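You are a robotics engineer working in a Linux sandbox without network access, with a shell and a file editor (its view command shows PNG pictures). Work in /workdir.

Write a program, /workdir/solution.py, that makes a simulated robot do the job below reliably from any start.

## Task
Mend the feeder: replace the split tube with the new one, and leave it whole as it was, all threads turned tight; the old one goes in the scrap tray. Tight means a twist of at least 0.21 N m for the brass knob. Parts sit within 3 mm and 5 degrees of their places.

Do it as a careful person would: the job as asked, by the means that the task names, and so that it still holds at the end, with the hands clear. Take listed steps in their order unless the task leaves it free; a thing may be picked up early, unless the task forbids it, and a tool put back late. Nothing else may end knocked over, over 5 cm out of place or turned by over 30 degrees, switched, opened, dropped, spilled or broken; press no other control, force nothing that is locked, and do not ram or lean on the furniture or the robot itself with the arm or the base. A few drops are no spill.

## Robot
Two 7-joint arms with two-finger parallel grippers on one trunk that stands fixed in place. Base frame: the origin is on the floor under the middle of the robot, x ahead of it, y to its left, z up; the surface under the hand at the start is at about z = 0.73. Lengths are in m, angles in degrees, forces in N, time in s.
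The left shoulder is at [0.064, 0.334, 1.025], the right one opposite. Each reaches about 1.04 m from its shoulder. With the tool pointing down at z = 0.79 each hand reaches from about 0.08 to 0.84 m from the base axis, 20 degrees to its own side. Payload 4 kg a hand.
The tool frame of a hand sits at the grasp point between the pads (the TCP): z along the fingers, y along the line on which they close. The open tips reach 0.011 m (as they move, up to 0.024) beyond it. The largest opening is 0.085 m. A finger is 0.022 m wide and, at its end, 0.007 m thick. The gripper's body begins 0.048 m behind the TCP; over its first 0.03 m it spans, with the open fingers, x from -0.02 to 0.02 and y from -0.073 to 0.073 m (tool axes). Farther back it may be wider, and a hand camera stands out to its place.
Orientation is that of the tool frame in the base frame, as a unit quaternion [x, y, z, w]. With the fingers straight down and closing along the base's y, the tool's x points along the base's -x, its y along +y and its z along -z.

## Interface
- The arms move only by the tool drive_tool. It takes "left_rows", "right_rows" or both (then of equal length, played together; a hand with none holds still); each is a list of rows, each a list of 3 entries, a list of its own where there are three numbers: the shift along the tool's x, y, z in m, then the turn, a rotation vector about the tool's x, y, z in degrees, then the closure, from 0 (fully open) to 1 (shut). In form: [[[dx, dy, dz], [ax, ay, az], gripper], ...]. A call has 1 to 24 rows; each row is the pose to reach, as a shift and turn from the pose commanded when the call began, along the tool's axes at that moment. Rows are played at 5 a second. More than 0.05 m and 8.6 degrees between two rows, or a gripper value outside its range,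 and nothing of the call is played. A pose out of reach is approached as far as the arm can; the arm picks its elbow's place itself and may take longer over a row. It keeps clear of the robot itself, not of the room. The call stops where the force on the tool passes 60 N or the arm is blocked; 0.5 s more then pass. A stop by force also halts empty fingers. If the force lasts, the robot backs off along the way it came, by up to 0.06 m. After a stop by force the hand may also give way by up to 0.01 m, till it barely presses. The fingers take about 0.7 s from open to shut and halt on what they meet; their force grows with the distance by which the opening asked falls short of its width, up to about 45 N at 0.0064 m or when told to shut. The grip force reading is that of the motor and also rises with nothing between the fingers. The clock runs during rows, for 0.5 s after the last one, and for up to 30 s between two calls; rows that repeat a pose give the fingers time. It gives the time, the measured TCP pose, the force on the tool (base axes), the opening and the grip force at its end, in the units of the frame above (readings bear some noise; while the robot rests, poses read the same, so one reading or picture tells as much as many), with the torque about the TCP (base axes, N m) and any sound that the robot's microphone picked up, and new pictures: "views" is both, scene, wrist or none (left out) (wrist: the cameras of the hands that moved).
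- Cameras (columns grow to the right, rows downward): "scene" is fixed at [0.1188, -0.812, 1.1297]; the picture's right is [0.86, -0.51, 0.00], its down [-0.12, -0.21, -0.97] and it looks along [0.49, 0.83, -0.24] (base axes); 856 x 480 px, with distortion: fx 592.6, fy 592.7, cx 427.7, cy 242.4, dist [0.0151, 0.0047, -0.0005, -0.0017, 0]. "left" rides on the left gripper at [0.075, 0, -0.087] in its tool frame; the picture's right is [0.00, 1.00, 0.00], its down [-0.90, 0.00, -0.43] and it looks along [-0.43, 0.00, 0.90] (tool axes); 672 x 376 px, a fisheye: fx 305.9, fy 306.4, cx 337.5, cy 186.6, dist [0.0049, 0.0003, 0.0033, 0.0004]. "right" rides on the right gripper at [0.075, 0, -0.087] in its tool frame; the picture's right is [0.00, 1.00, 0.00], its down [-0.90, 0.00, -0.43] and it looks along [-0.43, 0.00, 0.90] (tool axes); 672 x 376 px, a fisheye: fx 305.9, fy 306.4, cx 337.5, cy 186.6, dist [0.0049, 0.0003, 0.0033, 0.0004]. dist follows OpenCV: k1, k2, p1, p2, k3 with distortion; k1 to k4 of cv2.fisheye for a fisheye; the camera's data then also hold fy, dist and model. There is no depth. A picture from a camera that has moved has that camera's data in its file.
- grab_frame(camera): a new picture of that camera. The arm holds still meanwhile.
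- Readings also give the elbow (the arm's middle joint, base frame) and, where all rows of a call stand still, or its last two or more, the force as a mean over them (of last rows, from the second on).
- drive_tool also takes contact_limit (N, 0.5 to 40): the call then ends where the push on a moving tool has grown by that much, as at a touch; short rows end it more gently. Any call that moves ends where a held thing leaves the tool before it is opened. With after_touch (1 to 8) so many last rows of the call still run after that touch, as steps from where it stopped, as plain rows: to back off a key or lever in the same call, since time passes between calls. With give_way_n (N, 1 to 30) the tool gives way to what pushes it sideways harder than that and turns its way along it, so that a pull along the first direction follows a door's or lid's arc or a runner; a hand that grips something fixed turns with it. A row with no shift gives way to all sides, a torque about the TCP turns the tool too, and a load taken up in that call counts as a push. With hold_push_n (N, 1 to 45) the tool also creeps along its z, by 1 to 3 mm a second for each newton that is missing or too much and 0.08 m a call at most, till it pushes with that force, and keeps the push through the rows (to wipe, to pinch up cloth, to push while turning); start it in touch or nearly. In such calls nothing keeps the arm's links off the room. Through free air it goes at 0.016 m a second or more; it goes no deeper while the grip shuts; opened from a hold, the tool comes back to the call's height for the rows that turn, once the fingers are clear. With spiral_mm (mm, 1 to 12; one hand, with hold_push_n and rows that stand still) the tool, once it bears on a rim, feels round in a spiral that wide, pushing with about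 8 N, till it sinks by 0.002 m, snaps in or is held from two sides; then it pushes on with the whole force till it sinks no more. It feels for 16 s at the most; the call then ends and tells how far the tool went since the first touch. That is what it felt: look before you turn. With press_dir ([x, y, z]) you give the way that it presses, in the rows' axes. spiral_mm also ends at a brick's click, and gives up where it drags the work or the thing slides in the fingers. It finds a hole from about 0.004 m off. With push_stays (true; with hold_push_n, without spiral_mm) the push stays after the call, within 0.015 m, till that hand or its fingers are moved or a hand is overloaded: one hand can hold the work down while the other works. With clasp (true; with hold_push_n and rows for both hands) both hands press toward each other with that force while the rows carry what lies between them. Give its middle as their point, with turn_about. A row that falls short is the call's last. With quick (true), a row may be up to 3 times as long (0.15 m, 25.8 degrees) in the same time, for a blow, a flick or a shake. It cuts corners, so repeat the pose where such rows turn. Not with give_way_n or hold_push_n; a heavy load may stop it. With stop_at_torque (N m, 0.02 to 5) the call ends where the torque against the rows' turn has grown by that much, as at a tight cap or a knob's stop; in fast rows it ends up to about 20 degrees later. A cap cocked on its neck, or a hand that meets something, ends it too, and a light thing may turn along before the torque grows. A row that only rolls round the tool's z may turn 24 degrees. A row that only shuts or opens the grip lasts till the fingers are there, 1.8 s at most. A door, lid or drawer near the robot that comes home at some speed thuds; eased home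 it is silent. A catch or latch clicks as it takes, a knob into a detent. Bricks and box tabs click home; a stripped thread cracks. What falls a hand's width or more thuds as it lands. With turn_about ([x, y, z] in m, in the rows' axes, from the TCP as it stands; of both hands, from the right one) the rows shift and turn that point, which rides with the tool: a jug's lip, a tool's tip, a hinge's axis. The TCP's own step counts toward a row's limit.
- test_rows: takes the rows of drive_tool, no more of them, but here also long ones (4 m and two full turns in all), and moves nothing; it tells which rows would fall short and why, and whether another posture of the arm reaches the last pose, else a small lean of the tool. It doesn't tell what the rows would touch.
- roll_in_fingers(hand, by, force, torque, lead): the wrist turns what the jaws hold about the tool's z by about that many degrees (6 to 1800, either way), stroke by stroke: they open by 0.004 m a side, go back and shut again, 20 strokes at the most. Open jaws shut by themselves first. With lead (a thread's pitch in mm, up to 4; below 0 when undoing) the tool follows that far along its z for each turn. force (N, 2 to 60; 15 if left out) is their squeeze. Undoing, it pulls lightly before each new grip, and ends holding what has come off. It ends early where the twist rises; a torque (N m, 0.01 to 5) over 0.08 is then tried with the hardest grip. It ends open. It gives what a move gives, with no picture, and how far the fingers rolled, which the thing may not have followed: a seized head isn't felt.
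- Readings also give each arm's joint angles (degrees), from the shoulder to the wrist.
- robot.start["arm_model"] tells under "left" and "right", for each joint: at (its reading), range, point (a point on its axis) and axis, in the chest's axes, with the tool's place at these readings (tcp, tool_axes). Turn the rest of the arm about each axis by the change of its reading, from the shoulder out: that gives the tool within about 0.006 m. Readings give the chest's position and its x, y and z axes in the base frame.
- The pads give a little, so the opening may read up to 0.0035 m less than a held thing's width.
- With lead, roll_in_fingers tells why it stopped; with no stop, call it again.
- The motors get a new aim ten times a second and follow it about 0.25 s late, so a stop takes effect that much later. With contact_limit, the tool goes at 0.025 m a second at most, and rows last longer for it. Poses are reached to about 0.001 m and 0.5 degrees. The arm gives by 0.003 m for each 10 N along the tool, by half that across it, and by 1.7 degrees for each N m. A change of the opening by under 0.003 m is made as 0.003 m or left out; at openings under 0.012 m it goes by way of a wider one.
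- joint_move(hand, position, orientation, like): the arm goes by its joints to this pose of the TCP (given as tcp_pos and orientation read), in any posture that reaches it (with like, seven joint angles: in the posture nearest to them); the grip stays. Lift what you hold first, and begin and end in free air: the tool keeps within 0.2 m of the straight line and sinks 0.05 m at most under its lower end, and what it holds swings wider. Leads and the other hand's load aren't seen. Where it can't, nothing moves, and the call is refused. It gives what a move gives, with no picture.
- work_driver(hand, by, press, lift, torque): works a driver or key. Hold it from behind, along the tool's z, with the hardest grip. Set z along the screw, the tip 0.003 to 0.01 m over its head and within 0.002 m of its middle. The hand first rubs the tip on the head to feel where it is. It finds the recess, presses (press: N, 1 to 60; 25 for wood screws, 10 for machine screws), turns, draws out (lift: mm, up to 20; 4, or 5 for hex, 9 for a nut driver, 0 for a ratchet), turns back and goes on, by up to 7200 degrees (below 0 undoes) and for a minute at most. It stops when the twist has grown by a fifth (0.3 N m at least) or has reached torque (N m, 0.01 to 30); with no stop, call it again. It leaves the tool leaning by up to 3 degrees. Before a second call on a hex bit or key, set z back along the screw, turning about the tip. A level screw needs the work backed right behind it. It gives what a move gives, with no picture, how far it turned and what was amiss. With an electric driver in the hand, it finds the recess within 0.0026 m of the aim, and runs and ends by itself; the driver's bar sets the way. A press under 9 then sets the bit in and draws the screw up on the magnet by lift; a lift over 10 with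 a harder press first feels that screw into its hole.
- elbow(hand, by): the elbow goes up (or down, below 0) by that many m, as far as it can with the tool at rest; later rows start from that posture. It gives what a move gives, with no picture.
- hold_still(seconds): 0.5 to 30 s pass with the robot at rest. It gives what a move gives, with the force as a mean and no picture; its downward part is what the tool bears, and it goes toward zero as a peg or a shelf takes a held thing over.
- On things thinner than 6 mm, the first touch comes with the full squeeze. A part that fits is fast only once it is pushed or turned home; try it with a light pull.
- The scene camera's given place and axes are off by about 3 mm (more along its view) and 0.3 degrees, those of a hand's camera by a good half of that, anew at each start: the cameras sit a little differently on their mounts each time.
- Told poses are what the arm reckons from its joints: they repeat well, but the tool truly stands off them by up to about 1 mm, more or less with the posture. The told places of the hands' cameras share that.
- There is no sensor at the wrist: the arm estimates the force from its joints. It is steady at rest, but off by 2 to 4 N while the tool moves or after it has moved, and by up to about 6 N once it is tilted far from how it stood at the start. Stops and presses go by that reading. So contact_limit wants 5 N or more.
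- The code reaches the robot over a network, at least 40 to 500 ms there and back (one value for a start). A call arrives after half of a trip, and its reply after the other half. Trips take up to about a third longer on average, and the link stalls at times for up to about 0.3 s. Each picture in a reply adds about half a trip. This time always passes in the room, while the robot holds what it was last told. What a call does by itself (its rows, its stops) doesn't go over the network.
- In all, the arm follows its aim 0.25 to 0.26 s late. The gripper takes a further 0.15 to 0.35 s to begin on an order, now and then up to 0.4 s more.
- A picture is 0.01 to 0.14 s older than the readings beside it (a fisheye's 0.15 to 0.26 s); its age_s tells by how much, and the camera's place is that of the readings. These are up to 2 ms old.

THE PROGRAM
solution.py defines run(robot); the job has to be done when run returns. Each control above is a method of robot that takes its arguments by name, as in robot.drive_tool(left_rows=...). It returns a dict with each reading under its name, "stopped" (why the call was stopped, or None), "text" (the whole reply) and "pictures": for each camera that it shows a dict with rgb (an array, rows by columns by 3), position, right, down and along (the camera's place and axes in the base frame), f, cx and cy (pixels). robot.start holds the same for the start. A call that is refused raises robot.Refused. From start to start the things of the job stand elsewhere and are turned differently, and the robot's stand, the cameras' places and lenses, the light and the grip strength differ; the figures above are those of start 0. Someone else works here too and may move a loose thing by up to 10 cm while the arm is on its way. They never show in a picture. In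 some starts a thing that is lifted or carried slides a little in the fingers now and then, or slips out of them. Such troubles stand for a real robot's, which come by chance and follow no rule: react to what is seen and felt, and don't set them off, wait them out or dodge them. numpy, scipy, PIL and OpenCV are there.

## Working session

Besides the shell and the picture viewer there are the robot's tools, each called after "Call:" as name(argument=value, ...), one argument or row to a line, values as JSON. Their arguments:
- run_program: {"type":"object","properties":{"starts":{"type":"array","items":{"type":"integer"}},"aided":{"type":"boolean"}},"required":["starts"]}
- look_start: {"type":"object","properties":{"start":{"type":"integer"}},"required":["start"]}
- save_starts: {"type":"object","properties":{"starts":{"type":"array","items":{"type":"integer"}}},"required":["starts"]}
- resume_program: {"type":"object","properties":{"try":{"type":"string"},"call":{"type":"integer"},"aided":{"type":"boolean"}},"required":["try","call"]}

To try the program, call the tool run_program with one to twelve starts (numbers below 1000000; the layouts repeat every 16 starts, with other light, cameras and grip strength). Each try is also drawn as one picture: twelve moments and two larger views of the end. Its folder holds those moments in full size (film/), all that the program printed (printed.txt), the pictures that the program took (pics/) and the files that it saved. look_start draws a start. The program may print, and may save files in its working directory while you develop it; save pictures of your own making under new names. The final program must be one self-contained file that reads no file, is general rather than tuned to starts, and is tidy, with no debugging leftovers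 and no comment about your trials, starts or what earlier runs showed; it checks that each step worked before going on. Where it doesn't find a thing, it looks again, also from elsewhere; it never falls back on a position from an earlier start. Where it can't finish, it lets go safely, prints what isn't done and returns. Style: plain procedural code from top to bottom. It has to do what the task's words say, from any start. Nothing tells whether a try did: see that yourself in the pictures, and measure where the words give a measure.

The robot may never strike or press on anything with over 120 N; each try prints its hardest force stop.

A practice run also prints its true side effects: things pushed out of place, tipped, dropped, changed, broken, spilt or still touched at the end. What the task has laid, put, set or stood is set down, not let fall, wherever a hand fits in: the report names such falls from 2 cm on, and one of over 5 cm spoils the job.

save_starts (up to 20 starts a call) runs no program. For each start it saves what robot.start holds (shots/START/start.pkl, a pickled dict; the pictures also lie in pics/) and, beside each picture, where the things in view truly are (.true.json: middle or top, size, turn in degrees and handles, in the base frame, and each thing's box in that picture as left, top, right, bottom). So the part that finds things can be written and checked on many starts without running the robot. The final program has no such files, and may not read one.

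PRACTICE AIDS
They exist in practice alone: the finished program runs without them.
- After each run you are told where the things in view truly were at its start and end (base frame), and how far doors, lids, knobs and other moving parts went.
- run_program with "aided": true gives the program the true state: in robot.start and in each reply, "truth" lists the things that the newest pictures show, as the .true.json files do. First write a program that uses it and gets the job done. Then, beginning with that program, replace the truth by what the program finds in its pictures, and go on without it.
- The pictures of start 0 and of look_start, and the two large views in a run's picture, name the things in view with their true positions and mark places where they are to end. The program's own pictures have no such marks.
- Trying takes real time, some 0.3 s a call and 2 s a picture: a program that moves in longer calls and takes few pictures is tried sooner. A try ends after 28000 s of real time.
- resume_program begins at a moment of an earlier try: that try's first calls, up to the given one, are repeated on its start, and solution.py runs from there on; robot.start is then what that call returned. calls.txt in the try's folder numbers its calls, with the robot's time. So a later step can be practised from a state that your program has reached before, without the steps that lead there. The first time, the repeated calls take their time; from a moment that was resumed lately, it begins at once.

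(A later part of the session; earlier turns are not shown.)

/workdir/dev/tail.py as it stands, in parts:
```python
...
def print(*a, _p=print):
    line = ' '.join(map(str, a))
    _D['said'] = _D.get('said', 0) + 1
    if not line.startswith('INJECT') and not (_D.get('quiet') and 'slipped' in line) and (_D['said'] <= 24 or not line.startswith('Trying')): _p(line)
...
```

```bash
cd /workdir && sed -n 900,1325p dev/final.py
```

```text
    return [pose for _, pose in sorted(found, key=lambda way: way[0])]


def carrying_route(hand, target):
    """Waypoints to a place above a pose. The part is carried low, and high only where the way needs it."""
    held, way = state['held'], np.linspace(aims[hand]['pose'], target, 25)
    part = held['part']
    body = np.vstack([hand_points(PARTS[part]['width']), solid(part, held['centre'], held['axis'])])
    heights = np.maximum(widened(relief(), 0.025), TABLE + (0.18 if lost else 0.02)) + PARTS[part]['slack'] + 0.004
    needed = []
    for pose in way:
        points = pose[:3] * [1, 1, 0] + body @ attitude(*pose[3:]).T
        needed.append(max((heights[cells(points)] - points[:, 2]).max(), target[2]))
    over_dish = apart(way, poses['dish'][0]) < radius('dish') + radius(part) + 0.01
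    high = np.flatnonzero((needed > max(needed) - 0.05) | over_dish)
    steps = [i for i in (high[0] - 1, high[-1] + 1) if 0 < i < 24 and apart(way[i], way[[0, -1]]).min() > 0.03]
    legs = zip([0] + steps, steps + [24])
    return [np.r_[way[i, :2], max(needed[start:end + 1]), way[i, 3:]] for start, end in legs for i in (start, end)]


# ---------------------------------------------------------------- handling

def reach_for(part, goal):
    """Put the open fingers round a part. Gives the tilt for setting it down and whether it can go to its goal."""
    for hand, pose, later, direct in grasps(part, goal)[:12]:
        work_with(hand)
        if can_follow(hand, route(hand, pose, TRAVEL)):
            break
    else:
        lost.add(part)
        raise Trouble(f'the {part} is out of reach')
    state['tried'].setdefault(part, []).append(attitude(*pose[3:]))
    above = surface(part, *poses[part])[:, 2].max() + 0.035
    follow(hand, route(hand, pose, TRAVEL)[:2], opening=OPEN)
    for z in (None, above):
        move(hand, pose[:2], z=z)
        heading = np.arctan2(*poses[part][1][1::-1])
        view = look(hand)
        if check(part, view) > 0.015:
            raise Trouble(f'the {part} has been moved')
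        if turns_open_to(poses[part][1]):
            pose[3] += (np.degrees(np.arctan2(*poses[part][1][1::-1]) - heading) + 180) % 360 - 180
        pose = grasp_place(part, *pose[3:], later)
    if not state['retrying']:
        notice_changes([view, look(other_hand(hand))])
    move(hand, pose[:2], yaw=pose[3], opening=PARTS[part]['opening'])
    settle(hand)
    if lower(hand, pose[2]) and tcp(hand)[2] > pose[2] + 0.004:
        lost.add(part)
        raise Trouble(f'the fingers met something on their way to the {part}')
    settle(hand)
    return later, direct


def shut_on(hand, part):
    move(hand, opening=0)
    if abs(reading[hand + '_grip_width'] - PARTS[part]['width']) > 0.004:
        lost.add(part)
        raise Trouble(f'the fingers did not close on the {part}')


def turn_knob(hand, yaw, **options):
    """Turn the knob in the fingers till the hand has this yaw, following the thread. Tells whether it got stiff."""
    before = aims[hand]['pose'].copy()
    stiff = move(hand, z=before[2] + PITCH * (yaw - before[3]) / 360, yaw=yaw, roll=True, **options)
    state['undone'] = min(THREAD, state['undone'] + aims[hand]['pose'][3] - before[3])
    poses['knob'] = seated('knob', poses['dish'][0]), UP
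    return stiff


def grip_anew(hand, yaw):
    """Shut on the knob at this yaw. The pads draw the hand toward the knob's middle, and the aim follows."""
    move(hand, opening=PARTS['knob']['opening'])
    move(hand, yaw=yaw, roll=True)
    shut_on(hand, 'knob')
    aim, across = aims[hand]['pose'][:2], attitude(yaw, 0)[:2, 1]
    off = (tcp(hand)[:2] - aim) @ across
    if abs(off) > 0.0004:
        move(hand, aim + off * across)


def knob_is_free(hand):
    """A light pull: the hand follows only if the knob is off its thread, and then stays up."""
    z, before = aims[hand]['pose'][2], tcp(hand)[2]
    move(hand, z=z + 0.004)
    rise = tcp(hand)[2] - before
    if rise < 0.0014:
        move(hand, z=z)
        return False
    state['undone'] = THREAD
    poses['knob'] = seated('knob', poses['dish'][0]) + rise * UP, UP
    return True


def unscrew(hand):
    middle = easy_yaw(hand, tcp(hand))
    grip_anew(hand, middle - STROKE / 2 + 90)
    for _ in range(12):
        grip_anew(hand, middle - STROKE / 2)
        turn_knob(hand, middle + STROKE / 2)
        if state['undone'] > THREAD - STROKE and knob_is_free(hand):
            return
    raise Unfinished('the knob does not come off')


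def pick(part, goal):
    """Take a part in the fingers. Tells whether it can go straight to its goal."""
    later, direct = reach_for(part, goal)
    hand = state['hand']
    if part == 'knob' and whereabouts(part) == 'rod':
        unscrew(hand)
    else:
        shut_on(hand, part)
    centre, axis = poses[part]
    axes = attitude(*aims[hand]['pose'][3:])
    state['held'] = dict(part=part, tilt=later, centre=(centre - tcp(hand)) @ axes * [1, 0, 1], axis=axis @ axes)
    if move(hand, z=tcp(hand)[2] + 0.012, step=0.004, contact_limit=10):
        lower(hand, tcp(hand)[2] - 0.012)
        state['held'] = None
        lost.add(part)
        raise Trouble(f'the {part} is stuck')
    state['tried'].clear()
    return direct


def push_over_rod(hand, part, pose):
    """Lower a part into its seat; where it bears on something before, feel round for the way in."""
    slack = PARTS[part]['slack']
    seat = pose[2] + (0.003 if part == 'knob' else slack)
    for width in (3, 5, 7, 9):
        if not lower(hand, pose[2], 0.01, firm=7 if part == 'knob' else 12):
            lost.add('dish')
            raise Trouble(f'the {part} found no seat')
        if tcp(hand)[2] < seat:
            return
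        if 'tube' in part and tcp(hand)[2] > seat + 0.03:
            lost.add('dish')
            break
        rows = rows_along(hand, [aims[hand]['pose']] * 2, roll=True)
        reply = call('drive_tool', **{hand + '_rows': rows}, hold_push_n=8, spiral_mm=width, press_dir=(-aims[hand]['axes'][2]).tolist())
        adopt_measured_pose(hand, pose[3])
        if grip_is_lost(hand):
            raise Trouble(f'the {part} slipped out of the fingers')
        caught = 'two sides' in (reply['stopped'] or '')
        if caught and tcp(hand)[2] < pose[2] + slack:
            return
        if caught or tcp(hand)[2] < seat:
            move(hand, z=tcp(hand)[2] + 0.004)
        else:
            move(hand, z=tcp(hand)[2] + 0.009)
            move(hand, np.r_[pose[:2], aims[hand]['pose'][2], pose[3:]])
    raise Trouble(f'the {part} does not go over the rod')


def hides_feeder(part):
    """With a big part in the fingers the camera cannot see the feeder."""
    return part in ('new tube', 'roof')


def put(goal):
    """Carry the part in the fingers to its goal, set it down there and see that it stands."""
    hand, held = state['hand'], state['held']
    part = held['part']
    for pose in set_downs(hand, goal)[:15]:
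        waypoints = carrying_route(hand, pose)
        if can_follow(hand, waypoints + [pose]):
            break
    else:
        raise Trouble(f'there is no way to set the {part} down')
    follow(hand, waypoints, step=0.025)
    if goal == 'rod':
        if not hides_feeder(part):
            before = poses['dish'][0]
            check_feeder(look(hand))
            pose[:3] += poses['dish'][0] - before
            move(hand, pose[:2])
        settle(hand)
        push_over_rod(hand, part, pose)
        if part == 'knob':
            turn_knob(hand, easy_yaw(hand, pose) - STROKE / 2, stop_at_torque=FIRM)
            if knob_is_free(hand):
                raise Trouble('the knob has not caught the thread')
        poses[part] = seated(part, poses['dish'][0]), UP
    else:
        if not lower(hand, pose[2], 0.025) or tcp(hand)[2] > pose[2] + 0.02:
            state['taken'].append(pose[:2])
            raise Trouble(f'the {part} did not come to rest on the {goal}')
        axes = attitude(*pose[3:])
        axis = axes @ held['axis']
        poses[part] = pose[:3] + axes @ held['centre'], UP if axis[2] > 0.9 else axis
    state.update(held=None, retrying=False)
    let_go(hand, PARTS[part]['opening'])
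    check(part, look(hand))
    if abs(pose[4]) > 10 or is_wound_up(hand):
        rest(hand)


def let_go(hand, opening):
    """Open the fingers and lift them away. A wrist that is bent back is eased on the way up."""
    move(hand, opening=opening)
    x, y, z, yaw, tilt = aims[hand]['pose']
    if tilt < -5:
        move(hand, z=z + 0.05, step=0.025)
    move(hand, (x, y, max(TRAVEL, z), yaw, max(tilt, 0)), step=0.025)
    move(hand, opening=OPEN)


def recover(trouble):
    """Get the hand clear after a step that went wrong. A part that is still held stays in the fingers."""
    print('Trying again:', trouble)
    state['retrying'] = True
    hand = state['hand']
    if grip_is_lost(hand):
        part = state['held']['part']
        state['held'] = None
        poses[part] = tcp(hand), UP
        lost.add(part)
        unsure.add(part)
        call('hold_still', seconds=3)
    if not state['held']:
        let_go(hand, min(OPEN, max(0.046, reading[hand + '_grip_width'] + 0.017)))
        if is_wound_up(hand) or 'reach' in str(trouble) or 'short' in str(trouble):
            rest(hand)


def twist_home(hand, yaw):
    """Twist the knob on in short steps, as the pads bite on its flats only at some angles.

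    Gives the most torque that it held: the reading under load less that with the fingers open.
    """
    most = 0.0
    for step in range(12):
        grip_anew(hand, yaw - 7 * step)
        move(hand, yaw=yaw - 7 * (step + 1), roll=True)
        loaded = call('hold_still', seconds=0.5)[hand + '_moment'][2]
        move(hand, opening=PARTS['knob']['opening'])
        most = max(most, loaded - call('hold_still', seconds=0.5)[hand + '_moment'][2])
        if most > FIRM:
            break
    return most


def tighten():
    """Run the knob down its thread and tighten it."""
    reach_for('knob', 'rod')
    hand = state['hand']
    middle = easy_yaw(hand, tcp(hand))
    grip_anew(hand, middle + STROKE / 2 - 90)
    while state['undone'] > 90:
        grip_anew(hand, middle + STROKE / 2)
        if turn_knob(hand, middle + STROKE / 2 - min(STROKE, state['undone'] - 60), stop_at_torque=FIRM):
            break
    grip_anew(hand, middle + 60)
    reply = call('roll_in_fingers', hand=hand, by=min(state['undone'] + 360, 1800), force=40, torque=FIRM, lead=1000 * PITCH)
    adopt_measured_pose(hand, middle - 60)
    state['undone'] = max(60, state['undone'] - reply['fingers rolled'])
    poses['knob'] = seated('knob', poses['dish'][0]), UP
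    twist = twist_home(hand, middle)
    let_go(hand, PARTS['knob']['opening'])
    check('knob', look(hand))
    if twist < TIGHT:
        raise Trouble('the knob is not tight yet')
    if state['undone'] > 450:
        unsure.update(BUILD)
        raise Trouble('the knob got tight before the parts were seated')
    state['undone'] = 0
    print(f'The knob holds a twist of {twist:.2f} N m.')


def shift_feeder(way):
    """Lift the closed feeder a little by its knob, with a leaning hand, and set it down this far away."""
    hand = nearer_hand(poses['dish'][0])
    work_with(hand)
    yaw = easy_yaw(hand, poses['dish'][0], 30)
    follow(hand, route(hand, grasp_place('knob', yaw, 30, 30), TRAVEL)[:2], opening=OPEN)
    check('knob', look(hand))
    pose = grasp_place('knob', yaw, 30, 30)
    move(hand, pose[:2], opening=PARTS['knob']['opening'])
    lower(hand, pose[2])
    shut_on(hand, 'knob')
    follow(hand, route(hand, pose + np.r_[way, 0, 0, 0], pose[2] + 0.012), step=0.004)
    let_go(hand, PARTS['knob']['opening'])
    before = poses['dish'][0]
    move_feeder(before[:2] + way)
    check_feeder(look(hand))
    state['drawn'] += (poses['dish'][0] - before)[:2]


def draw_feeder_nearer():
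    spots = GRID[(room(on_rod() + ['dish']) > radius('dish') + 0.015) & (way_from_shoulders(GRID) < reach_at(1.0) - 0.01)]
    shift_feeder(spots[np.argmin(apart(spots, poses['dish'][0]))] - poses['dish'][0][:2])


# ---------------------------------------------------------------- the job

def obstacle_to(part, goal):
    """Another part that leaves the hand no room at this one. On the rod it is the top one, which has to go first."""
    for _, pose, _, _ in grasps(part, goal)[:1]:
        points = pose[:3] + hand_points(PARTS[part]['opening']) @ attitude(*pose[3:]).T
        for other in standing_parts():
            heights = widened(relief_of([other]), 0.004)[cells(points)]
            if other not in (part, 'dish') and np.any(heights > np.maximum(points[:, 2], TABLE)):
                return on_rod()[-1] if other in on_rod() else other
    return None


def next_carry():
    """The part to move next and its goal: strip the rod, right what lies about, scrap the split tube, build."""
    stack = on_rod()
    if stack != BUILD[:len(stack)] or unsure & set(stack):
        return stack[-1], 'tray' if stack[-1] == 'split tube' else 'table'
    carries = [(part, 'table') for part in BUILD[len(stack):] if whereabouts(part) != 'table']
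    if whereabouts('split tube') != 'tray' or 'split tube' in unsure:
        carries.append(('split tube', 'tray'))
    carries = carries or [(part, 'rod') for part in BUILD[len(stack):][:1]]
    for part, goal in carries:
        if not obstacle_to(part, goal):
            return part, goal
    return (obstacle_to(*carries[0]), 'table') if carries else None


def check_scrap():
    check('split tube', find_tray())
    if whereabouts('split tube') != 'tray':
        raise Trouble('the split tube is not in the tray')


def begin(robot):
    """The feeder is whole and shut, and it and the new tube have yet to be found."""
    for record in (state, reading, aims, poses, lost, unsure):
        record.clear()
    state.update(robot=robot, hand='left', held=None, undone=0, drawn=np.zeros(2), taken=[], tried={}, retrying=False,
                 white=np.float32([0.12, 0.25, 5.2]))
    reading.update(robot.start)
    for hand in SHOULDER:
        aims[hand] = dict(closure=0.0)
        adopt_measured_pose(hand, 180)
    middle = GRID.mean(axis=(0, 1))
    poses.update({part: (seated(part, middle), UP) for part in PARTS})
    lost.update(['dish', 'new tube'])


def look_round(pictures):
    """Bring both hands to rest, and learn where their cameras sit and where the tray and the leaflet are."""
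    state['mount'] = {hand: (pictures[hand]['position'] - tcp(hand)) @ tool_axes(hand) for hand in SHOULDER}
    views = {hand: [make_view(hand, pictures[hand])] for hand in SHOULDER}
    for hand in sorted(SHOULDER, key=lambda hand: -abs(tcp(hand)[1])):
        unwind(hand)
    for hand in SHOULDER:
        for ahead in (0.1, 0):
            move(hand, rest_pose(hand) + ahead * np.array([1, 0, -0.5, 0, 100]))
            views[hand].append(look(hand))
        state['mount'][hand] += mount_error(views[hand])
    find_leaflet([view for hand in SHOULDER for view in views[hand][1:]])
    find_tray()


def left_undone():
    steps = [f'the {part} is not on the feeder' for part in BUILD if part not in on_rod()]
    if 'split tube' not in standing_parts() or whereabouts('split tube') != 'tray':
        steps.insert(0, 'the split tube is not in the scrap tray')
    if state['undone'] > 0:
        steps.append('the knob is not tight')
    return steps


def stop_safely():
    """Set down whatever is still held, and take the hands away."""
    hand = state['hand']
    try:
        if state['held'] and not grip_is_lost(hand):
            lower(hand, TABLE)
        state['held'] = None
        let_go(hand, OPEN)
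        rest(hand)
    except Trouble as trouble:
        print('The hand could not be taken away:', trouble)


def mend():
    """Carry on from wherever things are till the job is done, putting trouble right on the way."""
    trouble = None
    for _ in range(60):
        try:
            if trouble:
                recover(trouble)
                trouble = None
            if state['held']:
                put('table')
            if 'dish' in lost:
                find_feeder()
            for part in sorted(lost):
                find(part)
            carry = next_carry()
            if carry and state['undone'] == 0 and way_from_shoulders(poses['dish'][0]) > reach_at(0.978):
                draw_feeder_nearer()
            elif carry:
                part, goal = carry
                if goal == 'rod' and hides_feeder(part):
                    check_feeder(look(hover(poses['dish'][0], 0.99)))
                unsure.discard(part)
                put(goal if pick(part, goal) else 'table')
            elif state['undone'] > 0:
                tighten()
            elif np.linalg.norm(state['drawn']) > 0.01:
                shift_feeder(-state['drawn'])
            else:
                check_scrap()
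                return
        except Trouble as problem:
            trouble = problem
    raise Unfinished('too many steps went wrong')


def run(robot):
    begin(robot)
    try:
        look_round(robot.start['pictures'])
        mend()
        print('The feeder is mended and the split tube is in the scrap tray.')
    except (Trouble, Unfinished) as reason:
        print('Not done:', '; '.join([str(reason)] + left_undone()))
        stop_safely()
```

```bash
cd /workdir && ls runs/051_start213 && cat runs/051_start213/printed.txt && sed -n 180,260p runs/051_start213/calls.txt | cut -c1-260
```

```text
calls.txt
film
film.png
pics
printed.txt
solution.py
Trying again: the new tube slipped out of the fingers
Trying again: the new tube did not come to rest on the table
Trying again: the new tube did not come to rest on the table
Trying again: the new tube did not come to rest on the table
Trying again: the new tube did not come to rest on the table
Trying again: the new tube did not come to rest on the table
Trying again: the new tube did not come to rest on the table
Trying again: the new tube did not come to rest on the table
Trying again: the new tube did not come to rest on the table
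Trying again: the new tube did not come to rest on the table
Trying again: the new tube did not come to rest on the table
Trying again: the new tube did not come to rest on the table
Trying again: the new tube did not come to rest on the table
Trying again: the new tube slipped out of the fingers
The knob holds a twist of 0.36 N m.
The feeder is mended and the split tube is in the scrap tray.
180 301.9 s drive_tool
181 302.7 s drive_tool
182 303.5 s drive_tool
183 305.4 s drive_tool
184 306.8 s drive_tool
185 306.9 s test_rows
186 307.9 s drive_tool
187 309.7 s drive_tool
188 313.3 s hold_still
189 314.6 s drive_tool
190 316.0 s drive_tool
191 317.4 s drive_tool
192 318.4 s drive_tool
193 320.9 s drive_tool
194 324.2 s drive_tool
195 324.3 s grab_frame
196 327.9 s drive_tool
197 328.0 s grab_frame
198 328.3 s grab_frame
199 331.1 s drive_tool
200 332.3 s drive_tool
201 333.1 s drive_tool
202 333.2 s grab_frame
203 335.4 s drive_tool
204 335.4 s grab_frame
205 339.1 s drive_tool
206 339.3 s grab_frame
207 343.2 s test_rows
208 344.4 s drive_tool
209 348.4 s drive_tool
210 349.2 s drive_tool
211 349.4 s grab_frame
212 350.7 s drive_tool
213 350.9 s grab_frame
214 352.3 s drive_tool
215 355.1 s drive_tool
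216 355.9 s drive_tool
217 356.8 s drive_tool
218 357.6 s drive_tool
219 359.5 s drive_tool
220 360.9 s drive_tool
221 361.1 s test_rows
222 362.1 s drive_tool
223 363.9 s drive_tool
224 365.9 s drive_tool
225 367.2 s drive_tool
226 367.4 s test_rows
227 368.3 s drive_tool
228 369.9 s drive_tool
229 371.7 s drive_tool
230 372.9 s drive_tool
231 373.1 s test_rows
232 373.9 s drive_tool
233 375.8 s drive_tool
234 377.6 s drive_tool
235 378.9 s drive_tool
236 379.1 s test_rows
237 379.9 s drive_tool
238 381.5 s drive_tool
239 383.2 s drive_tool
240 384.4 s drive_tool
241 384.6 s test_rows
242 385.4 s drive_tool
243 388.2 s drive_tool
244 390.1 s drive_tool
245 391.5 s drive_tool
246 391.7 s test_rows
247 392.6 s drive_tool
248 395.6 s drive_tool
249 397.4 s drive_tool
250 398.7 s drive_tool
251 398.9 s test_rows
252 399.7 s drive_tool
253 401.9 s drive_tool
254 403.8 s drive_tool
255 405.2 s drive_tool
256 405.4 s test_rows
257 406.4 s drive_tool
258 409.4 s drive_tool
259 411.1 s drive_tool
260 412.4 s drive_tool
```

```bash
cd /workdir && cat dev/tail.py dev/tail2.py dev/resume.py dev/tq.py dev/lg2.sh dev/inject.py
```

```text
# ======================================================= development wrappers
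import pickle, copy, time as _time, traceback
_N = {'knob': 'brass knob', 'collar': 'wooden collar', 'roof': 'copper roof', 'dish': 'feeder dish', 'new tube': 'new tube', 'split tube': 'split tube'}
_D = dict(n=0, T={}, log=[], looks=[], states={}, like=None, lastheld=None)
def _log(*a):
    _D['log'].append(f"{_D['n']:3d} {reading.get('time', 0):6.1f} " + ' '.join(str(np.round(x, 3).tolist()) if isinstance(x, (np.ndarray, float)) else str(x) for x in a))
def _true(part):
    t = _D['T'].get(_N[part])
    if not t: return None
    c = np.array(t['centre'])
    if part == 'dish': c[2] = 0.7425
    return c
def _err(part):
    c = _true(part)
    return '' if c is None else f"err {((poses[part][0] - c) * 1000).round(1).tolist()} tilt {_D['T'][_N[part]]['tilt']}"
_call = call
def call(control, **kw):
    r = _call(control, **kw)
    _D['n'] += 1
    for t in r.get('truth', []):
        old = _D['T'].get(t['name']); _D['T'][t['name']] = t
        held = state['held'] and _N[state['held']['part']]
        if old and 'centre' in t and t['name'] != held and np.linalg.norm(np.array(t['centre']) - old['centre']) > 0.004:
            _log('MOVED', t['name'], old['centre'], t['centre'], t['tilt'])
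    x = [l[:150] for l in r['text'].split('\n') if not l.startswith(('left_', 'right_', 'chest', 'time', 'taken', 'every row')) and 'joints allow' not in l]
    if x: _log('  !', control, [l.split('; the commanded')[0].replace('the force on the tool changed by as much as was asked', 'TOUCH') for l in x], tcp(state['hand']))
    if control == 'grab_frame':
        h = kw['camera']
        _D['looks'].append(dict(n=_D['n'], hand=h, pic={k: v for k, v in r['pictures'][h].items() if k != 'rgb'}, reading={k: v for k, v in reading.items() if k.startswith(('left_', 'right_', 'time'))},
                                T=dict(_D['T']), poses=dict(poses), lost=set(lost), state=copy.deepcopy({k: v for k, v in state.items() if k not in ('robot', 'leaflet')})))
    return r
_likeness = likeness
def likeness(*a):
    _D['like'] = _likeness(*a)
    return _D['like']
def _wrap(name, note):
    f = globals()[name]
    def g(*a, **k):
        t0 = _time.process_time()
        try:
            r = f(*a, **k)
        except (Trouble, Unfinished) as e:
            _log(name, 'RAISED', e, 'like', _D['like']); raise
        _log(name, *note(r, *a), f'cpu {_time.process_time() - t0:.1f}' if _time.process_time() - t0 > 3 else '')
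        return r
    globals()[name] = g
def _inhand():
    h, held = state['hand'], state['held']
    c = _true(held['part'])
    return '' if c is None else f"in hand err {((held['centre'] - (c - tcp(h)) @ tool_axes(h)) * 1000).round(1).tolist()} tilt {_D['T'][_N[held['part']]]['tilt']}"
_wrap('check', lambda r, part, v: (part, 'shift', round(r * 1000, 1), 'like', _D['like'], _err(part), whereabouts(part)))
_wrap('check_feeder', lambda r, v: (widest_of_feeder(), 'shift', round(r * 1000, 1), 'like', _D['like'], _err('dish')))
_examine = examine
def examine(part, xy):
    _log('examine', part, xy)
    for x in _examine(part, xy):
        c = _true(part)
        _log('  sighting', part, *x, '' if c is None else f"err {((x[1] - c) * 1000).round(1).tolist()} tilt {_D['T'][_N[part]]['tilt']}")
        yield x
_wrap('find', lambda r, part: (part, *poses[part], _err(part), whereabouts(part)))
_wrap('find_on_rod', lambda r, part: (part, r, 'like', _D['like']))
_wrap('find_tray', lambda r: (state['tray'][0], state['tray'][2], _D['T'].get('feeder scrap', {}).get('top')))
_wrap('mount_error', lambda r, v: (r * 1000,))
_wrap('pick', lambda r, part, goal: (part, goal, r, state['hand'], aims[state['hand']]['pose'], 'later', state['held']['tilt'], _inhand(), reading[state['hand'] + '_joint angles']))
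_wrap('push_over_rod', lambda r, hand, part, pose: (part, 'dz', round((tcp(hand)[2] - pose[2]) * 1000, 1), _inhand()))
_wrap('let_go', lambda r, hand, o: (hand, aims[hand]['pose'], reading[hand + '_joint angles']))
_wrap('recover', lambda r, t: (t,))
_wrap('next_carry', lambda r: (r,))
_wrap('shift_feeder', lambda r, w: (w, state['drawn'], _err('dish')))
_wrap('unwind', lambda r, h: (h,))
_wrap('tighten', lambda r: (r, 'undone', float(state['undone'])))
_run = run
_said = set()
def print(*a, _p=print):
    line = ' '.join(map(str, a))
    _D['said'] = _D.get('said', 0) + 1
    if not line.startswith('INJECT') and not (_D.get('quiet') and 'slipped' in line) and (_D['said'] <= 24 or not line.startswith('Trying')): _p(line)
def run(robot):
    _D['T'] = {t['name']: t for t in robot.start.get('truth', [])}
    try:
        _run(robot)
    except Exception:
        print(traceback.format_exc()[-900:])
    finally:
        print('time', round(reading['time']), 'calls', _D['n'], 'spirals', sum('first touch' in l for l in _D['log']))
        open('log.txt', 'w').write('\n'.join(_D['log']) + '\n')
        pickle.dump(dict(looks=_D['looks'], leaflet=state.get('leaflet')), open('looks.pkl', 'wb'))
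_kif = knob_is_free
_move0 = move
def move(hand, *a, **k):
    r = _move0(hand, *a, **k)
    _D.setdefault('zs', []).append(tcp(hand)[2])
    return r
def knob_is_free(hand):
    z = tcp(hand)[2]; _D['zs'] = []
    r = _kif(hand)
    _log('pull', r, round((_D['zs'][0] - z) * 1000, 1), 'undone', round(float(state['undone'])))
    return r
_call2 = call
def call(control, **kw):
    old = _D['T'].get('feeder dish')
    r = _call2(control, **kw)
    new = _D['T'].get('feeder dish')
    h = state['hand']
    _log('   .', control, h, 'tcp', (1000 * tcp(h)).round(1).tolist(), 'aim', (1000 * aims[h]['pose'][:3]).round(1).tolist(), aims[h]['pose'][3:].round().tolist(), 'F', np.round(reading[h + '_ft_force'], 1).tolist(), 'w', reading[h + '_grip_width'], 'J', np.round(reading[h + '_joint angles']).astype(int).tolist(),
         'DISH' if old and new and old['centre'] != new['centre'] else '', new and new['centre'], new and new.get('turn'))
    return r


# ======================================================= resume harness
def restore(robot, rundir, n, yaws=None):
    x = pickle.load(open('/workdir/runs/' + rundir + '/looks.pkl', 'rb'))
    l = max((l for l in x['looks'] if l['n'] <= n), key=lambda l: l['n'])
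    state.update(l['state'], leaflet=x['leaflet'], robot=robot)
    state.setdefault('taken', [])
    reading.update(l['reading']); reading.update(robot.start)
    poses.update(l['poses']); lost.update(l['lost']); _D['T'] = dict(l['T']); _D['n'] = n
    for h in SHOULDER:
        aims[h] = dict(closure=0.0)
        adopt_measured_pose(h, (yaws or {}).get(h, 180))
def _finish():
    open('log.txt', 'w').write('\n'.join(_D['log']) + '\n')
    pickle.dump(dict(looks=_D['looks'], leaflet=state.get('leaflet')), open('looks.pkl', 'wb'))
def run(robot):
    restore(robot, RUN, N)
    state['undone'] = 0; state['retrying'] = True
    def true(h):
        call('grab_frame', camera=h)
        return int((_D['T']['brass knob']['yaw'] - _D['T']['feeder dish']['yaw'] + 180) % 360 - 180), int(_D['T']['feeder dish']['yaw'])
    _th = twist_home
    def th(h, y):
        a = true(h); n = _D['n']; r = _th(h, y)
        print('after roll', a, 'twist', round(r, 2), 'calls', _D['n'] - n, 'end', true(h), 'grip', G[0]); return r
    globals()['twist_home'] = th
    G = [0]
    for k in range(6):
        reach_for('knob', 'rod')
        h = state['hand']; y = easy_yaw(h, tcp(h))
        grip_anew(h, y + 90); grip_anew(h, y - 60); G[0] = reading[h + '_grasp_force']
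        turn_knob(h, y + 20 + 7 * k)
        let_go(h, 0.046)
        try: tighten()
        except Trouble as t: print(t)
#!/bin/bash
# lg2.sh run from to width
grep -v "unwind\|next_carry\| let_go \|check_feeder.*shift\|RAISED\|TOUCH\|find_on_rod.*False\|mount_error\|find_tray" runs/$1/log.txt | awk -v a=${2:-0} -v b=${3:-9999} '$1>=a && $1<=b' | sed 's/ like / L/; s/in hand //; s/drive_tool //; s/ (1 is at the shoulder)//' | cut -c1-${4:-165}


# ======================================================= drop test (development only)
import random
_I = dict(rng=None, left=0, at=None)
DROP = {'knob': 0.45, 'roof': 0.6, 'collar': 0.6, 'new tube': 0.3, 'split tube': 0.3}
_pick2, _call2, _run2 = pick, call, run
def pick(part, goal):
    r = _pick2(part, goal)
    _I['at'] = None
    if _I['left'] > 0 and _I['rng'].random() < DROP[part]:
        _I['at'] = _I['rng'].randint(2, 14)
    return r
def call(control, **kw):
    h = state['hand']
    rows = kw.get(h + '_rows')
    if control == 'drive_tool' and state['held'] and _I['at'] is not None and rows and 'contact_limit' not in kw and 'hold_push_n' not in kw and 'stop_at_torque' not in kw:
        if _I['at'] > len(rows):
            _I['at'] -= len(rows)
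        else:
            k = _I['at']; _I['at'] = None; _I['left'] -= 1
            c = 1 - min(OPEN, PARTS[state['held']['part']]['width'] + 0.006) / OPEN
            new = [[r[0], r[1], r[2] if i < k - 1 else c] for i, r in enumerate(rows[:k + 3])]
            new += [[new[-1][0], new[-1][1], c]] * 2
            _call2(control, **{h + '_rows': new[:24]})
            r = _call2(control, **{h + '_rows': [[[0, 0, 0], [0, 0, 0], 1]]})
            _log('INJECT', state['held']['part'], tcp(h))
            print('INJECT', state['held']['part'])
            r = dict(r, stopped='injected')
            return r
    return _call2(control, **kw)
def run(robot):
    _I.update(rng=random.Random(int(robot.start['pictures']['left']['rgb'].sum())), left=6)
    _D['quiet'] = True; _run2(robot)
```

```bash
cd /workdir && cat dev/final.py dev/tail.py dev/tail2.py > solution.py && python -c "import ast;ast.parse(open('solution.py').read())"
```

```text
(no output)
```

Call:
run_program(
  starts=[213,211],
  aided=true,
)

```text
start 213: the program ran to its end; ended at 630 s after 384 calls; force stops 0; side effects: none; picture: runs/052_start213/film.png
truly, at the start (base frame, m): feeder dish middle [0.637, 0.056, 0.819], turned -139.0 degrees; new tube middle [0.624, -0.141, 0.78], turned -14.0 degrees; copper roof middle [0.637, 0.056, 0.875], turned -139.0 degrees; brass knob middle [0.637, 0.056, 0.909], turned -139.0 degrees; split tube middle [0.637, 0.056, 0.79], turned -139.0 degrees; feeder scrap top [0.68, 0.35, 0.734], turned -90.0 degrees
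truly, at the end (base frame, m): feeder dish middle [0.637, 0.056, 0.819], turned -138.0 degrees; new tube middle [0.638, 0.057, 0.79], turned -33.0 degrees; copper roof middle [0.638, 0.057, 0.875], turned -138.0 degrees; brass knob middle [0.637, 0.056, 0.909], turned -154.0 degrees; split tube middle [0.687, 0.357, 0.784], turned -106.0 degrees; feeder scrap top [0.68, 0.35, 0.734], turned -90.0 degrees; scrap tray middle [0.68, 0.35, 0.747], turned -90.0 degrees
Trying again: the split tube slipped out of the fingers
The knob holds a twist of 0.36 N m.
The feeder is mended and the split tube is in the scrap tray.
time 629 calls 384 spirals 1

start 211: the program ran to its end; ended at 755 s after 431 calls; force stops 0; side effects: none; picture: runs/052_start211/film.png
truly, at the start (base frame, m): feeder dish middle [0.654, 0.027, 0.819], turned -138.0 degrees; new tube middle [0.643, -0.196, 0.78], turned 147.0 degrees; copper roof middle [0.654, 0.027, 0.875], turned -138.0 degrees; brass knob middle [0.654, 0.027, 0.909], turned -138.0 degrees; split tube middle [0.654, 0.027, 0.79], turned -138.0 degrees; feeder scrap top [0.73, 0.25, 0.734], turned -90.0 degrees
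truly, at the end (base frame, m): feeder dish middle [0.654, 0.027, 0.819], turned -138.0 degrees; new tube middle [0.655, 0.028, 0.79], turned 147.0 degrees; copper roof middle [0.655, 0.028, 0.875], turned -141.0 degrees; brass knob middle [0.654, 0.027, 0.909], turned -158.0 degrees; split tube middle [0.736, 0.254, 0.784], turned -111.0 degrees; feeder scrap top [0.73, 0.25, 0.734], turned -90.0 degrees
The knob holds a twist of 0.35 N m.
The feeder is mended and the split tube is in the scrap tray.
time 754 calls 431 spirals 1
```

```bash
cd /workdir && cat > solution.py <<'EOF'
import numpy as np
def run(robot):
    s = robot.start
    for h in ('left','right'):
        print(h, s[h+'_tcp_pos'], s[h+'_orientation'], s[h+'_grip_width'], s[h+'_ft_force'])
    print(s['text'][:600])
    for c in ('scene','left','right'):
        r = robot.grab_frame(camera=c)
        for t in r.get('truth', []):
            if 'tube' in t['name'] or 'roof' in t['name']: print(c, {k: v for k, v in t.items() if k in ('name','centre','tilt','yaw','size')})
EOF
```

```text
(no output)
```

Call:
resume_program(
  try="051_start213",
  call=224,
  aided=true,
)

```text
start 213: the program ran to its end; ended at 366 s after 3 calls; force stops 0; side effects: feeder tube is still touched; picture: runs/053_start213/film.png
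truly, at the start (base frame, m): feeder dish middle [0.637, 0.056, 0.819], turned -139.0 degrees; new tube middle [0.624, -0.141, 0.78], turned -14.0 degrees; copper roof middle [0.637, 0.056, 0.875], turned -139.0 degrees; brass knob middle [0.637, 0.056, 0.909], turned -139.0 degrees; split tube middle [0.637, 0.056, 0.79], turned -139.0 degrees; feeder scrap top [0.68, 0.35, 0.734], turned -90.0 degrees
truly, at the end (base frame, m): feeder dish middle [0.637, 0.056, 0.819], turned -139.0 degrees; new tube middle [0.619, -0.179, 0.782], turned -13.0 degrees; wooden collar middle [0.479, 0.1, 0.741], turned -137.0 degrees; copper roof middle [0.48, -0.06, 0.751], turned -157.0 degrees; brass knob middle [0.54, 0.2, 0.743], turned -122.0 degrees; split tube middle [0.687, 0.356, 0.784], turned -116.0 degrees; feeder scrap top [0.68, 0.35, 0.734], turned -90.0 degrees; scrap tray middle [0.68, 0.35, 0.747], turned -90.0 degrees
left [0.549, 0.3795, 1.1498] [0.976, 0.001, 0.216, -0.001] 0.0853 [-0.9, 0.9, 0.6]
right [0.62, -0.1795, 0.8428] [0.837, 0.482, 0.222, -0.132] 0.0542 [0.7, -0.8, 0.8]
time: 365.9
left_tcp_pos: [0.549, 0.3795, 1.1498]
left_orientation: [0.976, 0.001, 0.216, -0.001]
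left_ft_force: [-0.9, 0.9, 0.6]
left_moment: [-0.06, 0.04, -0.02]
left_grip_width: 0.0853
left_grasp_force: 0.0
left_joint angles: [-10.8, 6.7, -3.2, 85.6, -3.1, 63.1, 8.4]
left_elbow: [0.107, 0.3443, 1.443]
right_tcp_pos: [0.62, -0.1795, 0.8428]
right_orientation: [0.837, 0.482, 0.222, -0.132]
right_ft_force: [0.7, -0.8, 0.8]
right_moment: [-0.02, 0.02, 0.2]
right_grip_width: 0.0542
right_grasp_force: 43.1
right_joint angles: [11.3, 40.9, 14.7, 97.8, -59.0, 41.9, 104.2]
right_elbow: [0.3329, -0.2
scene {'name': 'new tube', 'centre': [0.619, -0.179, 0.782], 'size': [0.056, 0.056, 0.1], 'yaw': -13.0, 'tilt': 5}
scene {'name': 'copper roof', 'centre': [0.48, -0.06, 0.751], 'size': [0.14, 0.14, 0.042], 'yaw': -157.0, 'tilt': 0}
scene {'name': 'split tube', 'centre': [0.687, 0.356, 0.784], 'size': [0.056, 0.056, 0.1], 'yaw': -116.0, 'tilt': 0}
left {'name': 'new tube', 'centre': [0.619, -0.179, 0.782], 'size': [0.056, 0.056, 0.1], 'yaw': -13.0, 'tilt': 5}
left {'name': 'copper roof', 'centre': [0.48, -0.06, 0.751], 'size': [0.14, 0.14, 0.042], 'yaw': -157.0, 'tilt': 0}
left {'name': 'split tube', 'centre': [0.687, 0.356, 0.784], 'size': [0.056, 0.056, 0.1], 'yaw': -116.0, 'tilt': 0}
right {'name': 'new tube', 'centre': [0.619, -0.179, 0.782], 'size': [0.056, 0.056, 0.1], 'yaw': -13.0, 'tilt': 5}
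right {'name': 'copper roof', 'centre': [0.48, -0.06, 0.751], 'size': [0.14, 0.14, 0.042], 'yaw': -157.0, 'tilt': 0}
right {'name': 'split tube', 'centre': [0.687, 0.356, 0.784], 'size': [0.056, 0.056, 0.1], 'yaw': -116.0, 'tilt': 0}
```

Call:
resume_program(
  try="051_start213",
  call=218,
  aided=true,
)

```text
start 213: the program ran to its end; ended at 358 s after 3 calls; force stops 0; side effects: none; picture: runs/054_start213/film.png
truly, at the start (base frame, m): feeder dish middle [0.637, 0.056, 0.819], turned -139.0 degrees; new tube middle [0.624, -0.141, 0.78], turned -14.0 degrees; copper roof middle [0.637, 0.056, 0.875], turned -139.0 degrees; brass knob middle [0.637, 0.056, 0.909], turned -139.0 degrees; split tube middle [0.637, 0.056, 0.79], turned -139.0 degrees; feeder scrap top [0.68, 0.35, 0.734], turned -90.0 degrees
truly, at the end (base frame, m): feeder dish middle [0.637, 0.056, 0.819], turned -139.0 degrees; new tube middle [0.642, -0.053, 0.78], turned -17.0 degrees; wooden collar middle [0.479, 0.1, 0.741], turned -137.0 degrees; copper roof middle [0.48, -0.06, 0.751], turned -157.0 degrees; brass knob middle [0.54, 0.2, 0.743], turned -122.0 degrees; split tube middle [0.687, 0.356, 0.784], turned -116.0 degrees; feeder scrap top [0.68, 0.35, 0.734], turned -90.0 degrees; bird feeder leaflet middle [0.959, 0.138, 0.863], turned -87.0 degrees; scrap tray middle [0.68, 0.35, 0.747], turned -90.0 degrees
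left [0.549, 0.3795, 1.1498] [0.976, 0.001, 0.216, -0.001] 0.0853 [-0.5, 0.3, 2.1]
right [0.6411, -0.0525, 0.8146] [0.855, 0.451, 0.227, -0.121] 0.08 [0.3, -0.8, 1.0]
time: 357.6
left_tcp_pos: [0.549, 0.3795, 1.1498]
left_orientation: [0.976, 0.001, 0.216, -0.001]
left_ft_force: [-0.5, 0.3, 2.1]
left_moment: [-0.06, 0.16, 0.04]
left_grip_width: 0.0853
left_grasp_force: 0.0
left_joint angles: [-10.8, 6.7, -3.2, 85.6, -3.1, 63.1, 8.4]
left_elbow: [0.107, 0.3443, 1.443]
right_tcp_pos: [0.6411, -0.0525, 0.8146]
right_orientation: [0.855, 0.451, 0.227, -0.121]
right_ft_force: [0.3, -0.8, 1.0]
right_moment: [-0.06, 0.01, 0.11]
right_grip_width: 0.08
right_grasp_force: 0.1
right_joint angles: [25.6, 46.8, 14.5, 91.6, -61.3, 32.7, 88.4]
right_elbow: [0.3399, -0.202
scene {'name': 'new tube', 'centre': [0.642, -0.053, 0.78], 'size': [0.056, 0.056, 0.1], 'yaw': -17.0, 'tilt': 0}
scene {'name': 'copper roof', 'centre': [0.48, -0.06, 0.751], 'size': [0.14, 0.14, 0.042], 'yaw': -157.0, 'tilt': 0}
scene {'name': 'split tube', 'centre': [0.687, 0.356, 0.784], 'size': [0.056, 0.056, 0.1], 'yaw': -116.0, 'tilt': 0}
left {'name': 'new tube', 'centre': [0.642, -0.053, 0.78], 'size': [0.056, 0.056, 0.1], 'yaw': -17.0, 'tilt': 0}
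left {'name': 'copper roof', 'centre': [0.48, -0.06, 0.751], 'size': [0.14, 0.14, 0.042], 'yaw': -157.0, 'tilt': 0}
left {'name': 'split tube', 'centre': [0.687, 0.356, 0.784], 'size': [0.056, 0.056, 0.1], 'yaw': -116.0, 'tilt': 0}
right {'name': 'new tube', 'centre': [0.642, -0.053, 0.78], 'size': [0.056, 0.056, 0.1], 'yaw': -17.0, 'tilt': 0}
right {'name': 'copper roof', 'centre': [0.48, -0.06, 0.751], 'size': [0.14, 0.14, 0.042], 'yaw': -157.0, 'tilt': 0}
right {'name': 'split tube', 'centre': [0.687, 0.356, 0.784], 'size': [0.056, 0.056, 0.1], 'yaw': -116.0, 'tilt': 0}
```

```bash
cd /workdir && ls runs/051_start213/pics | grep png | tr '\n' ' '
```

```text
000_left.png 000_right.png 000_scene.png 006_left.png 008_left.png 010_right.png 013_right.png 014_left.png 015_right.png 016_left.png 017_right.png 019_left.png 022_left.png 023_right.png 027_right.png 030_right.png 032_right.png 041_left.png 043_left.png 044_right.png 116_left.png 120_left.png 122_left.png 123_right.png 143_left.png 148_left.png 150_left.png 151_right.png 171_left.png 175_left.png 177_left.png 178_right.png 196_left.png 200_left.png 207_right.png 209_right.png 210_left.png 229_left.png 232_left.png 233_right.png 237_right.png 239_right.png 241_right.png 247_right.png 249_right.png 333_left.png 335_left.png 336_right.png 340_left.png 342_left.png 344_left.png 348_left.png 352_left.png 354_left.png 379_left.png 387_left.png 389_left.png 390_right.png 403_left.png 413_left.png 415_left.png 419_left.png 421_left.png 422_right.png 441_left.png 445_left.png 447_left.png 448_right.png 460_left.png 473_left.png 477_left.png 479_left.png 480_right.png 548_left.png 550_left.png 551_right.png 
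```

Call:
resume_program(
  try="051_start211",
  call=118,
  aided=true,
)

```text
start 211: the program ran to its end; ended at 246 s after 3 calls; force stops 0; side effects: none; picture: runs/055_start211/film.png
truly, at the start (base frame, m): feeder dish middle [0.654, 0.027, 0.819], turned -138.0 degrees; new tube middle [0.643, -0.196, 0.78], turned 147.0 degrees; copper roof middle [0.654, 0.027, 0.875], turned -138.0 degrees; brass knob middle [0.654, 0.027, 0.909], turned -138.0 degrees; split tube middle [0.654, 0.027, 0.79], turned -138.0 degrees; feeder scrap top [0.73, 0.25, 0.734], turned -90.0 degrees
truly, at the end (base frame, m): feeder dish middle [0.654, 0.027, 0.819], turned -138.0 degrees; new tube middle [0.643, -0.196, 0.78], turned 147.0 degrees; wooden collar middle [0.654, 0.027, 0.843], turned -138.0 degrees; copper roof middle [0.459, -0.035, 0.754], turned 57.0 degrees; brass knob middle [0.557, 0.18, 0.743], turned -123.0 degrees; split tube middle [0.654, 0.027, 0.79], turned -138.0 degrees; feeder scrap top [0.73, 0.25, 0.734], turned -90.0 degrees; scrap tray middle [0.73, 0.25, 0.747], turned -90.0 degrees; bird feeder leaflet middle [0.937, -0.181, 0.863], turned -78.0 degrees
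left [0.6025, 0.0021, 0.9745] [0.961, -0.277, 0.001, 0.001] 0.046 [-1.1, -1.1, -0.5]
right [0.5503, -0.3799, 1.1502] [0.977, 0.0, 0.215, 0.0] 0.0851 [1.9, 1.6, 0.3]
time: 245.1
left_tcp_pos: [0.6025, 0.0021, 0.9745]
left_orientation: [0.961, -0.277, 0.001, 0.001]
left_ft_force: [-1.1, -1.1, -0.5]
left_mean force: [-1.09, -1.14, -0.54]
left_moment: [0.27, -0.05, 0.11]
left_grip_width: 0.046
left_grasp_force: 0.1
left_joint angles: [36.0, 49.5, 14.6, 43.7, -11.2, 87.8, 6.1]
left_elbow: [0.323, 0.1461, 1.2969]
right_tcp_pos: [0.5503, -0.3799, 1.1502]
right_orientation: [0.977, 0.0, 0.215, 0.0]
right_ft_force: [1.9, 1.6, 0.3]
right_mean force: [1.92, 1.48, 0.29]
right_moment: [-0.2, 0.24, 0.14]
right_grip_width: 0.0851
right_grasp_force: 0.0
right_joint angle
scene {'name': 'new tube', 'centre': [0.643, -0.196, 0.78], 'size': [0.056, 0.056, 0.1], 'yaw': 147.0, 'tilt': 0}
scene {'name': 'copper roof', 'centre': [0.459, -0.035, 0.754], 'size': [0.14, 0.14, 0.042], 'yaw': 57.0, 'tilt': 145}
scene {'name': 'split tube', 'centre': [0.654, 0.027, 0.79], 'size': [0.056, 0.056, 0.1], 'yaw': -138.0, 'tilt': 0}
left {'name': 'new tube', 'centre': [0.643, -0.196, 0.78], 'size': [0.056, 0.056, 0.1], 'yaw': 147.0, 'tilt': 0}
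left {'name': 'copper roof', 'centre': [0.459, -0.035, 0.754], 'size': [0.14, 0.14, 0.042], 'yaw': 57.0, 'tilt': 145}
left {'name': 'split tube', 'centre': [0.654, 0.027, 0.79], 'size': [0.056, 0.056, 0.1], 'yaw': -138.0, 'tilt': 0}
right {'name': 'new tube', 'centre': [0.643, -0.196, 0.78], 'size': [0.056, 0.056, 0.1], 'yaw': 147.0, 'tilt': 0}
right {'name': 'copper roof', 'centre': [0.459, -0.035, 0.754], 'size': [0.14, 0.14, 0.042], 'yaw': 57.0, 'tilt': 145}
right {'name': 'split tube', 'centre': [0.654, 0.027, 0.79], 'size': [0.056, 0.056, 0.1], 'yaw': -138.0, 'tilt': 0}
```

```bash
cd /workdir && sed -n 108,150p runs/051_start211/calls.txt | tr '\n' ';'; echo; ls runs/051_start211/pics | grep png | head -40 | tr '\n' ' '; grep -h "roof" runs/*/log.txt | grep -o "tilt [0-9]*" | sort | uniq -c | sort -k3 -n
```

```text
108 230.4 s drive_tool;109 231.3 s drive_tool;110 232.3 s drive_tool;111 234.4 s drive_tool;112 235.9 s drive_tool;113 236.2 s test_rows;114 237.6 s drive_tool;115 238.9 s drive_tool;116 242.7 s hold_still;117 244.2 s drive_tool;118 245.1 s drive_tool;119 246.7 s drive_tool;120 247.9 s drive_tool;121 248.1 s grab_frame;122 251.4 s drive_tool;123 251.7 s grab_frame;124 252.8 s drive_tool;125 253.1 s grab_frame;126 257.1 s drive_tool;127 258.9 s drive_tool;128 259.9 s drive_tool;129 260.2 s grab_frame;130 262.5 s drive_tool;131 262.8 s grab_frame;132 266.2 s drive_tool;133 266.5 s grab_frame;134 269.2 s drive_tool;135 272.2 s drive_tool;136 272.5 s test_rows;137 275.5 s drive_tool;138 276.5 s drive_tool;139 276.8 s grab_frame;140 278.2 s drive_tool;141 278.4 s grab_frame;142 279.9 s drive_tool;143 280.8 s drive_tool;144 281.8 s drive_tool;145 282.8 s drive_tool;146 284.7 s drive_tool;147 286.6 s drive_tool;148 288.2 s drive_tool;149 288.5 s test_rows;150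 290.8 s drive_tool;
000_left.png 000_right.png 000_scene.png 006_left.png 008_left.png 011_right.png 013_right.png 014_left.png 015_right.png 016_left.png 017_right.png 020_left.png 022_left.png 023_right.png 028_right.png 031_right.png 033_right.png 042_left.png 045_left.png 046_right.png 1001_right.png 1003_right.png 1018_left.png 1020_left.png 1022_right.png 1026_right.png 1028_right.png 1030_right.png 1037_left.png 1039_left.png 1051_left.png 1053_left.png 1054_right.png 1058_right.png 1060_right.png 1062_right.png 1067_right.png 1069_right.png 1087_left.png 1089_left.png    1564 tilt 0
      5 tilt 1
      1 tilt 3
      6 tilt 7
      4 tilt 8
      8 tilt 11
      2 tilt 24
      1 tilt 25
      1 tilt 60
      2 tilt 61
      3 tilt 66
      4 tilt 67
      5 tilt 180
```

```bash
cd /workdir && grep -l "roof.*tilt 180" runs/*/log.txt; grep -l "roof.*tilt 6[0-9]" runs/*/log.txt; ls runs/051_start211/pics | grep png | sort -n | sed -n 20,45p | tr '\n' ' '
```

```text
runs/036_start75/log.txt
runs/037_start82/log.txt
runs/037_start83/log.txt
046_right.png 121_left.png 125_left.png 128_left.png 129_right.png 150_left.png 152_left.png 154_right.png 159_right.png 161_right.png 163_right.png 170_left.png 172_left.png 192_left.png 196_left.png 198_left.png 199_right.png 216_left.png 221_left.png 223_left.png 244_left.png 251_right.png 253_right.png 254_left.png 268_left.png 270_left.png 
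```

```bash
cd /workdir && grep "roof" runs/036_start75/log.txt | cut -c1-200 | head -30; python - <<'EOF'
from PIL import Image
d='runs/051_start211/pics/'
names=['159_right','161_right','163_right','170_left','172_left','154_right']
im=Image.new('RGB',(672*2,376*3))
for i,n in enumerate(names): im.paste(Image.open(d+n+'.png'),(672*(i%2),376*(i//2)))
im.save('pics/z.png')
EOF
```

```text
 16   27.1 check_feeder roof shift 11.4 like 0.876 err [-0.2, 0.6, -0.0] tilt 0 
 18   28.4 check_feeder roof shift 0.5 like 0.876 err [-0.6, 0.4, -0.0] tilt 0 
 35   51.2 check_feeder roof shift 0.5 like 0.872 err [-1.0, 0.0, -0.0] tilt 0 
 37   52.5 check_feeder roof shift 0.1 like 0.866 err [-1.0, -0.0, -0.0] tilt 0 
 92  186.9 next_carry ('roof', 'table') 
 96  190.2 check_feeder roof shift 0.4 like 0.957 err [0.4, -0.2, -0.0] tilt 0 
 96  190.2 check roof shift 0.4 like 0.957 err [0.4, -0.2, 0.0] tilt 0 rod 
 98  191.6 check_feeder roof shift 0.1 like 0.953 err [0.3, -0.1, -0.0] tilt 0 
 98  191.6 check roof shift 0.1 like 0.953 err [0.3, -0.1, 0.0] tilt 0 rod 
106  201.3 pick roof table True right [0.596, -0.216, 0.918, 192.502, 0.0] later 0 in hand err [-0.3, 0.6, 0.4] tilt 0 [-8.1, 44.5, -39.3, 74.4, 28.2, 70.9, -19.4] 
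110  206.4 INJECT roof [0.551, -0.132, 0.974]
114  214.0 recover the roof slipped out of the fingers 
116  215.3 find_on_rod roof False like 0.001 
120  218.8 examine roof [0.524, 0.0]
128  231.1   sighting roof 0.336 [0.531, 0.005, 0.751] [0.0, 0.0, 1.0] err [0.8, 0.0, 0.0] tilt 180
134  240.9 examine roof [0.528, 0.004]
143  254.1   sighting roof 0.332 [0.53, 0.005, 0.751] [0.0, 0.0, 1.0] err [0.1, -0.3, 0.0] tilt 180
149  265.6 examine roof [0.528, 0.004]
158  279.5   sighting roof 0.325 [0.53, 0.004, 0.751] [0.0, 0.0, 1.0] err [-0.2, -0.9, 0.0] tilt 180
158  279.5 examine roof [0.956, 0.436]
167  295.0   sighting roof 0.313 [1.001, 0.424, 0.751] [0.0, 0.0, 1.0] err [470.9, 419.0, 0.0] tilt 180
173  305.8 examine roof [0.532, -0.008]
181  320.1   sighting roof 0.371 [0.53, 0.007, 0.751] [0.0, 0.0, 1.0] err [0.3, 1.7, 0.0] tilt 180
181  320.1 find RAISED the roof was not found like 0.371
```

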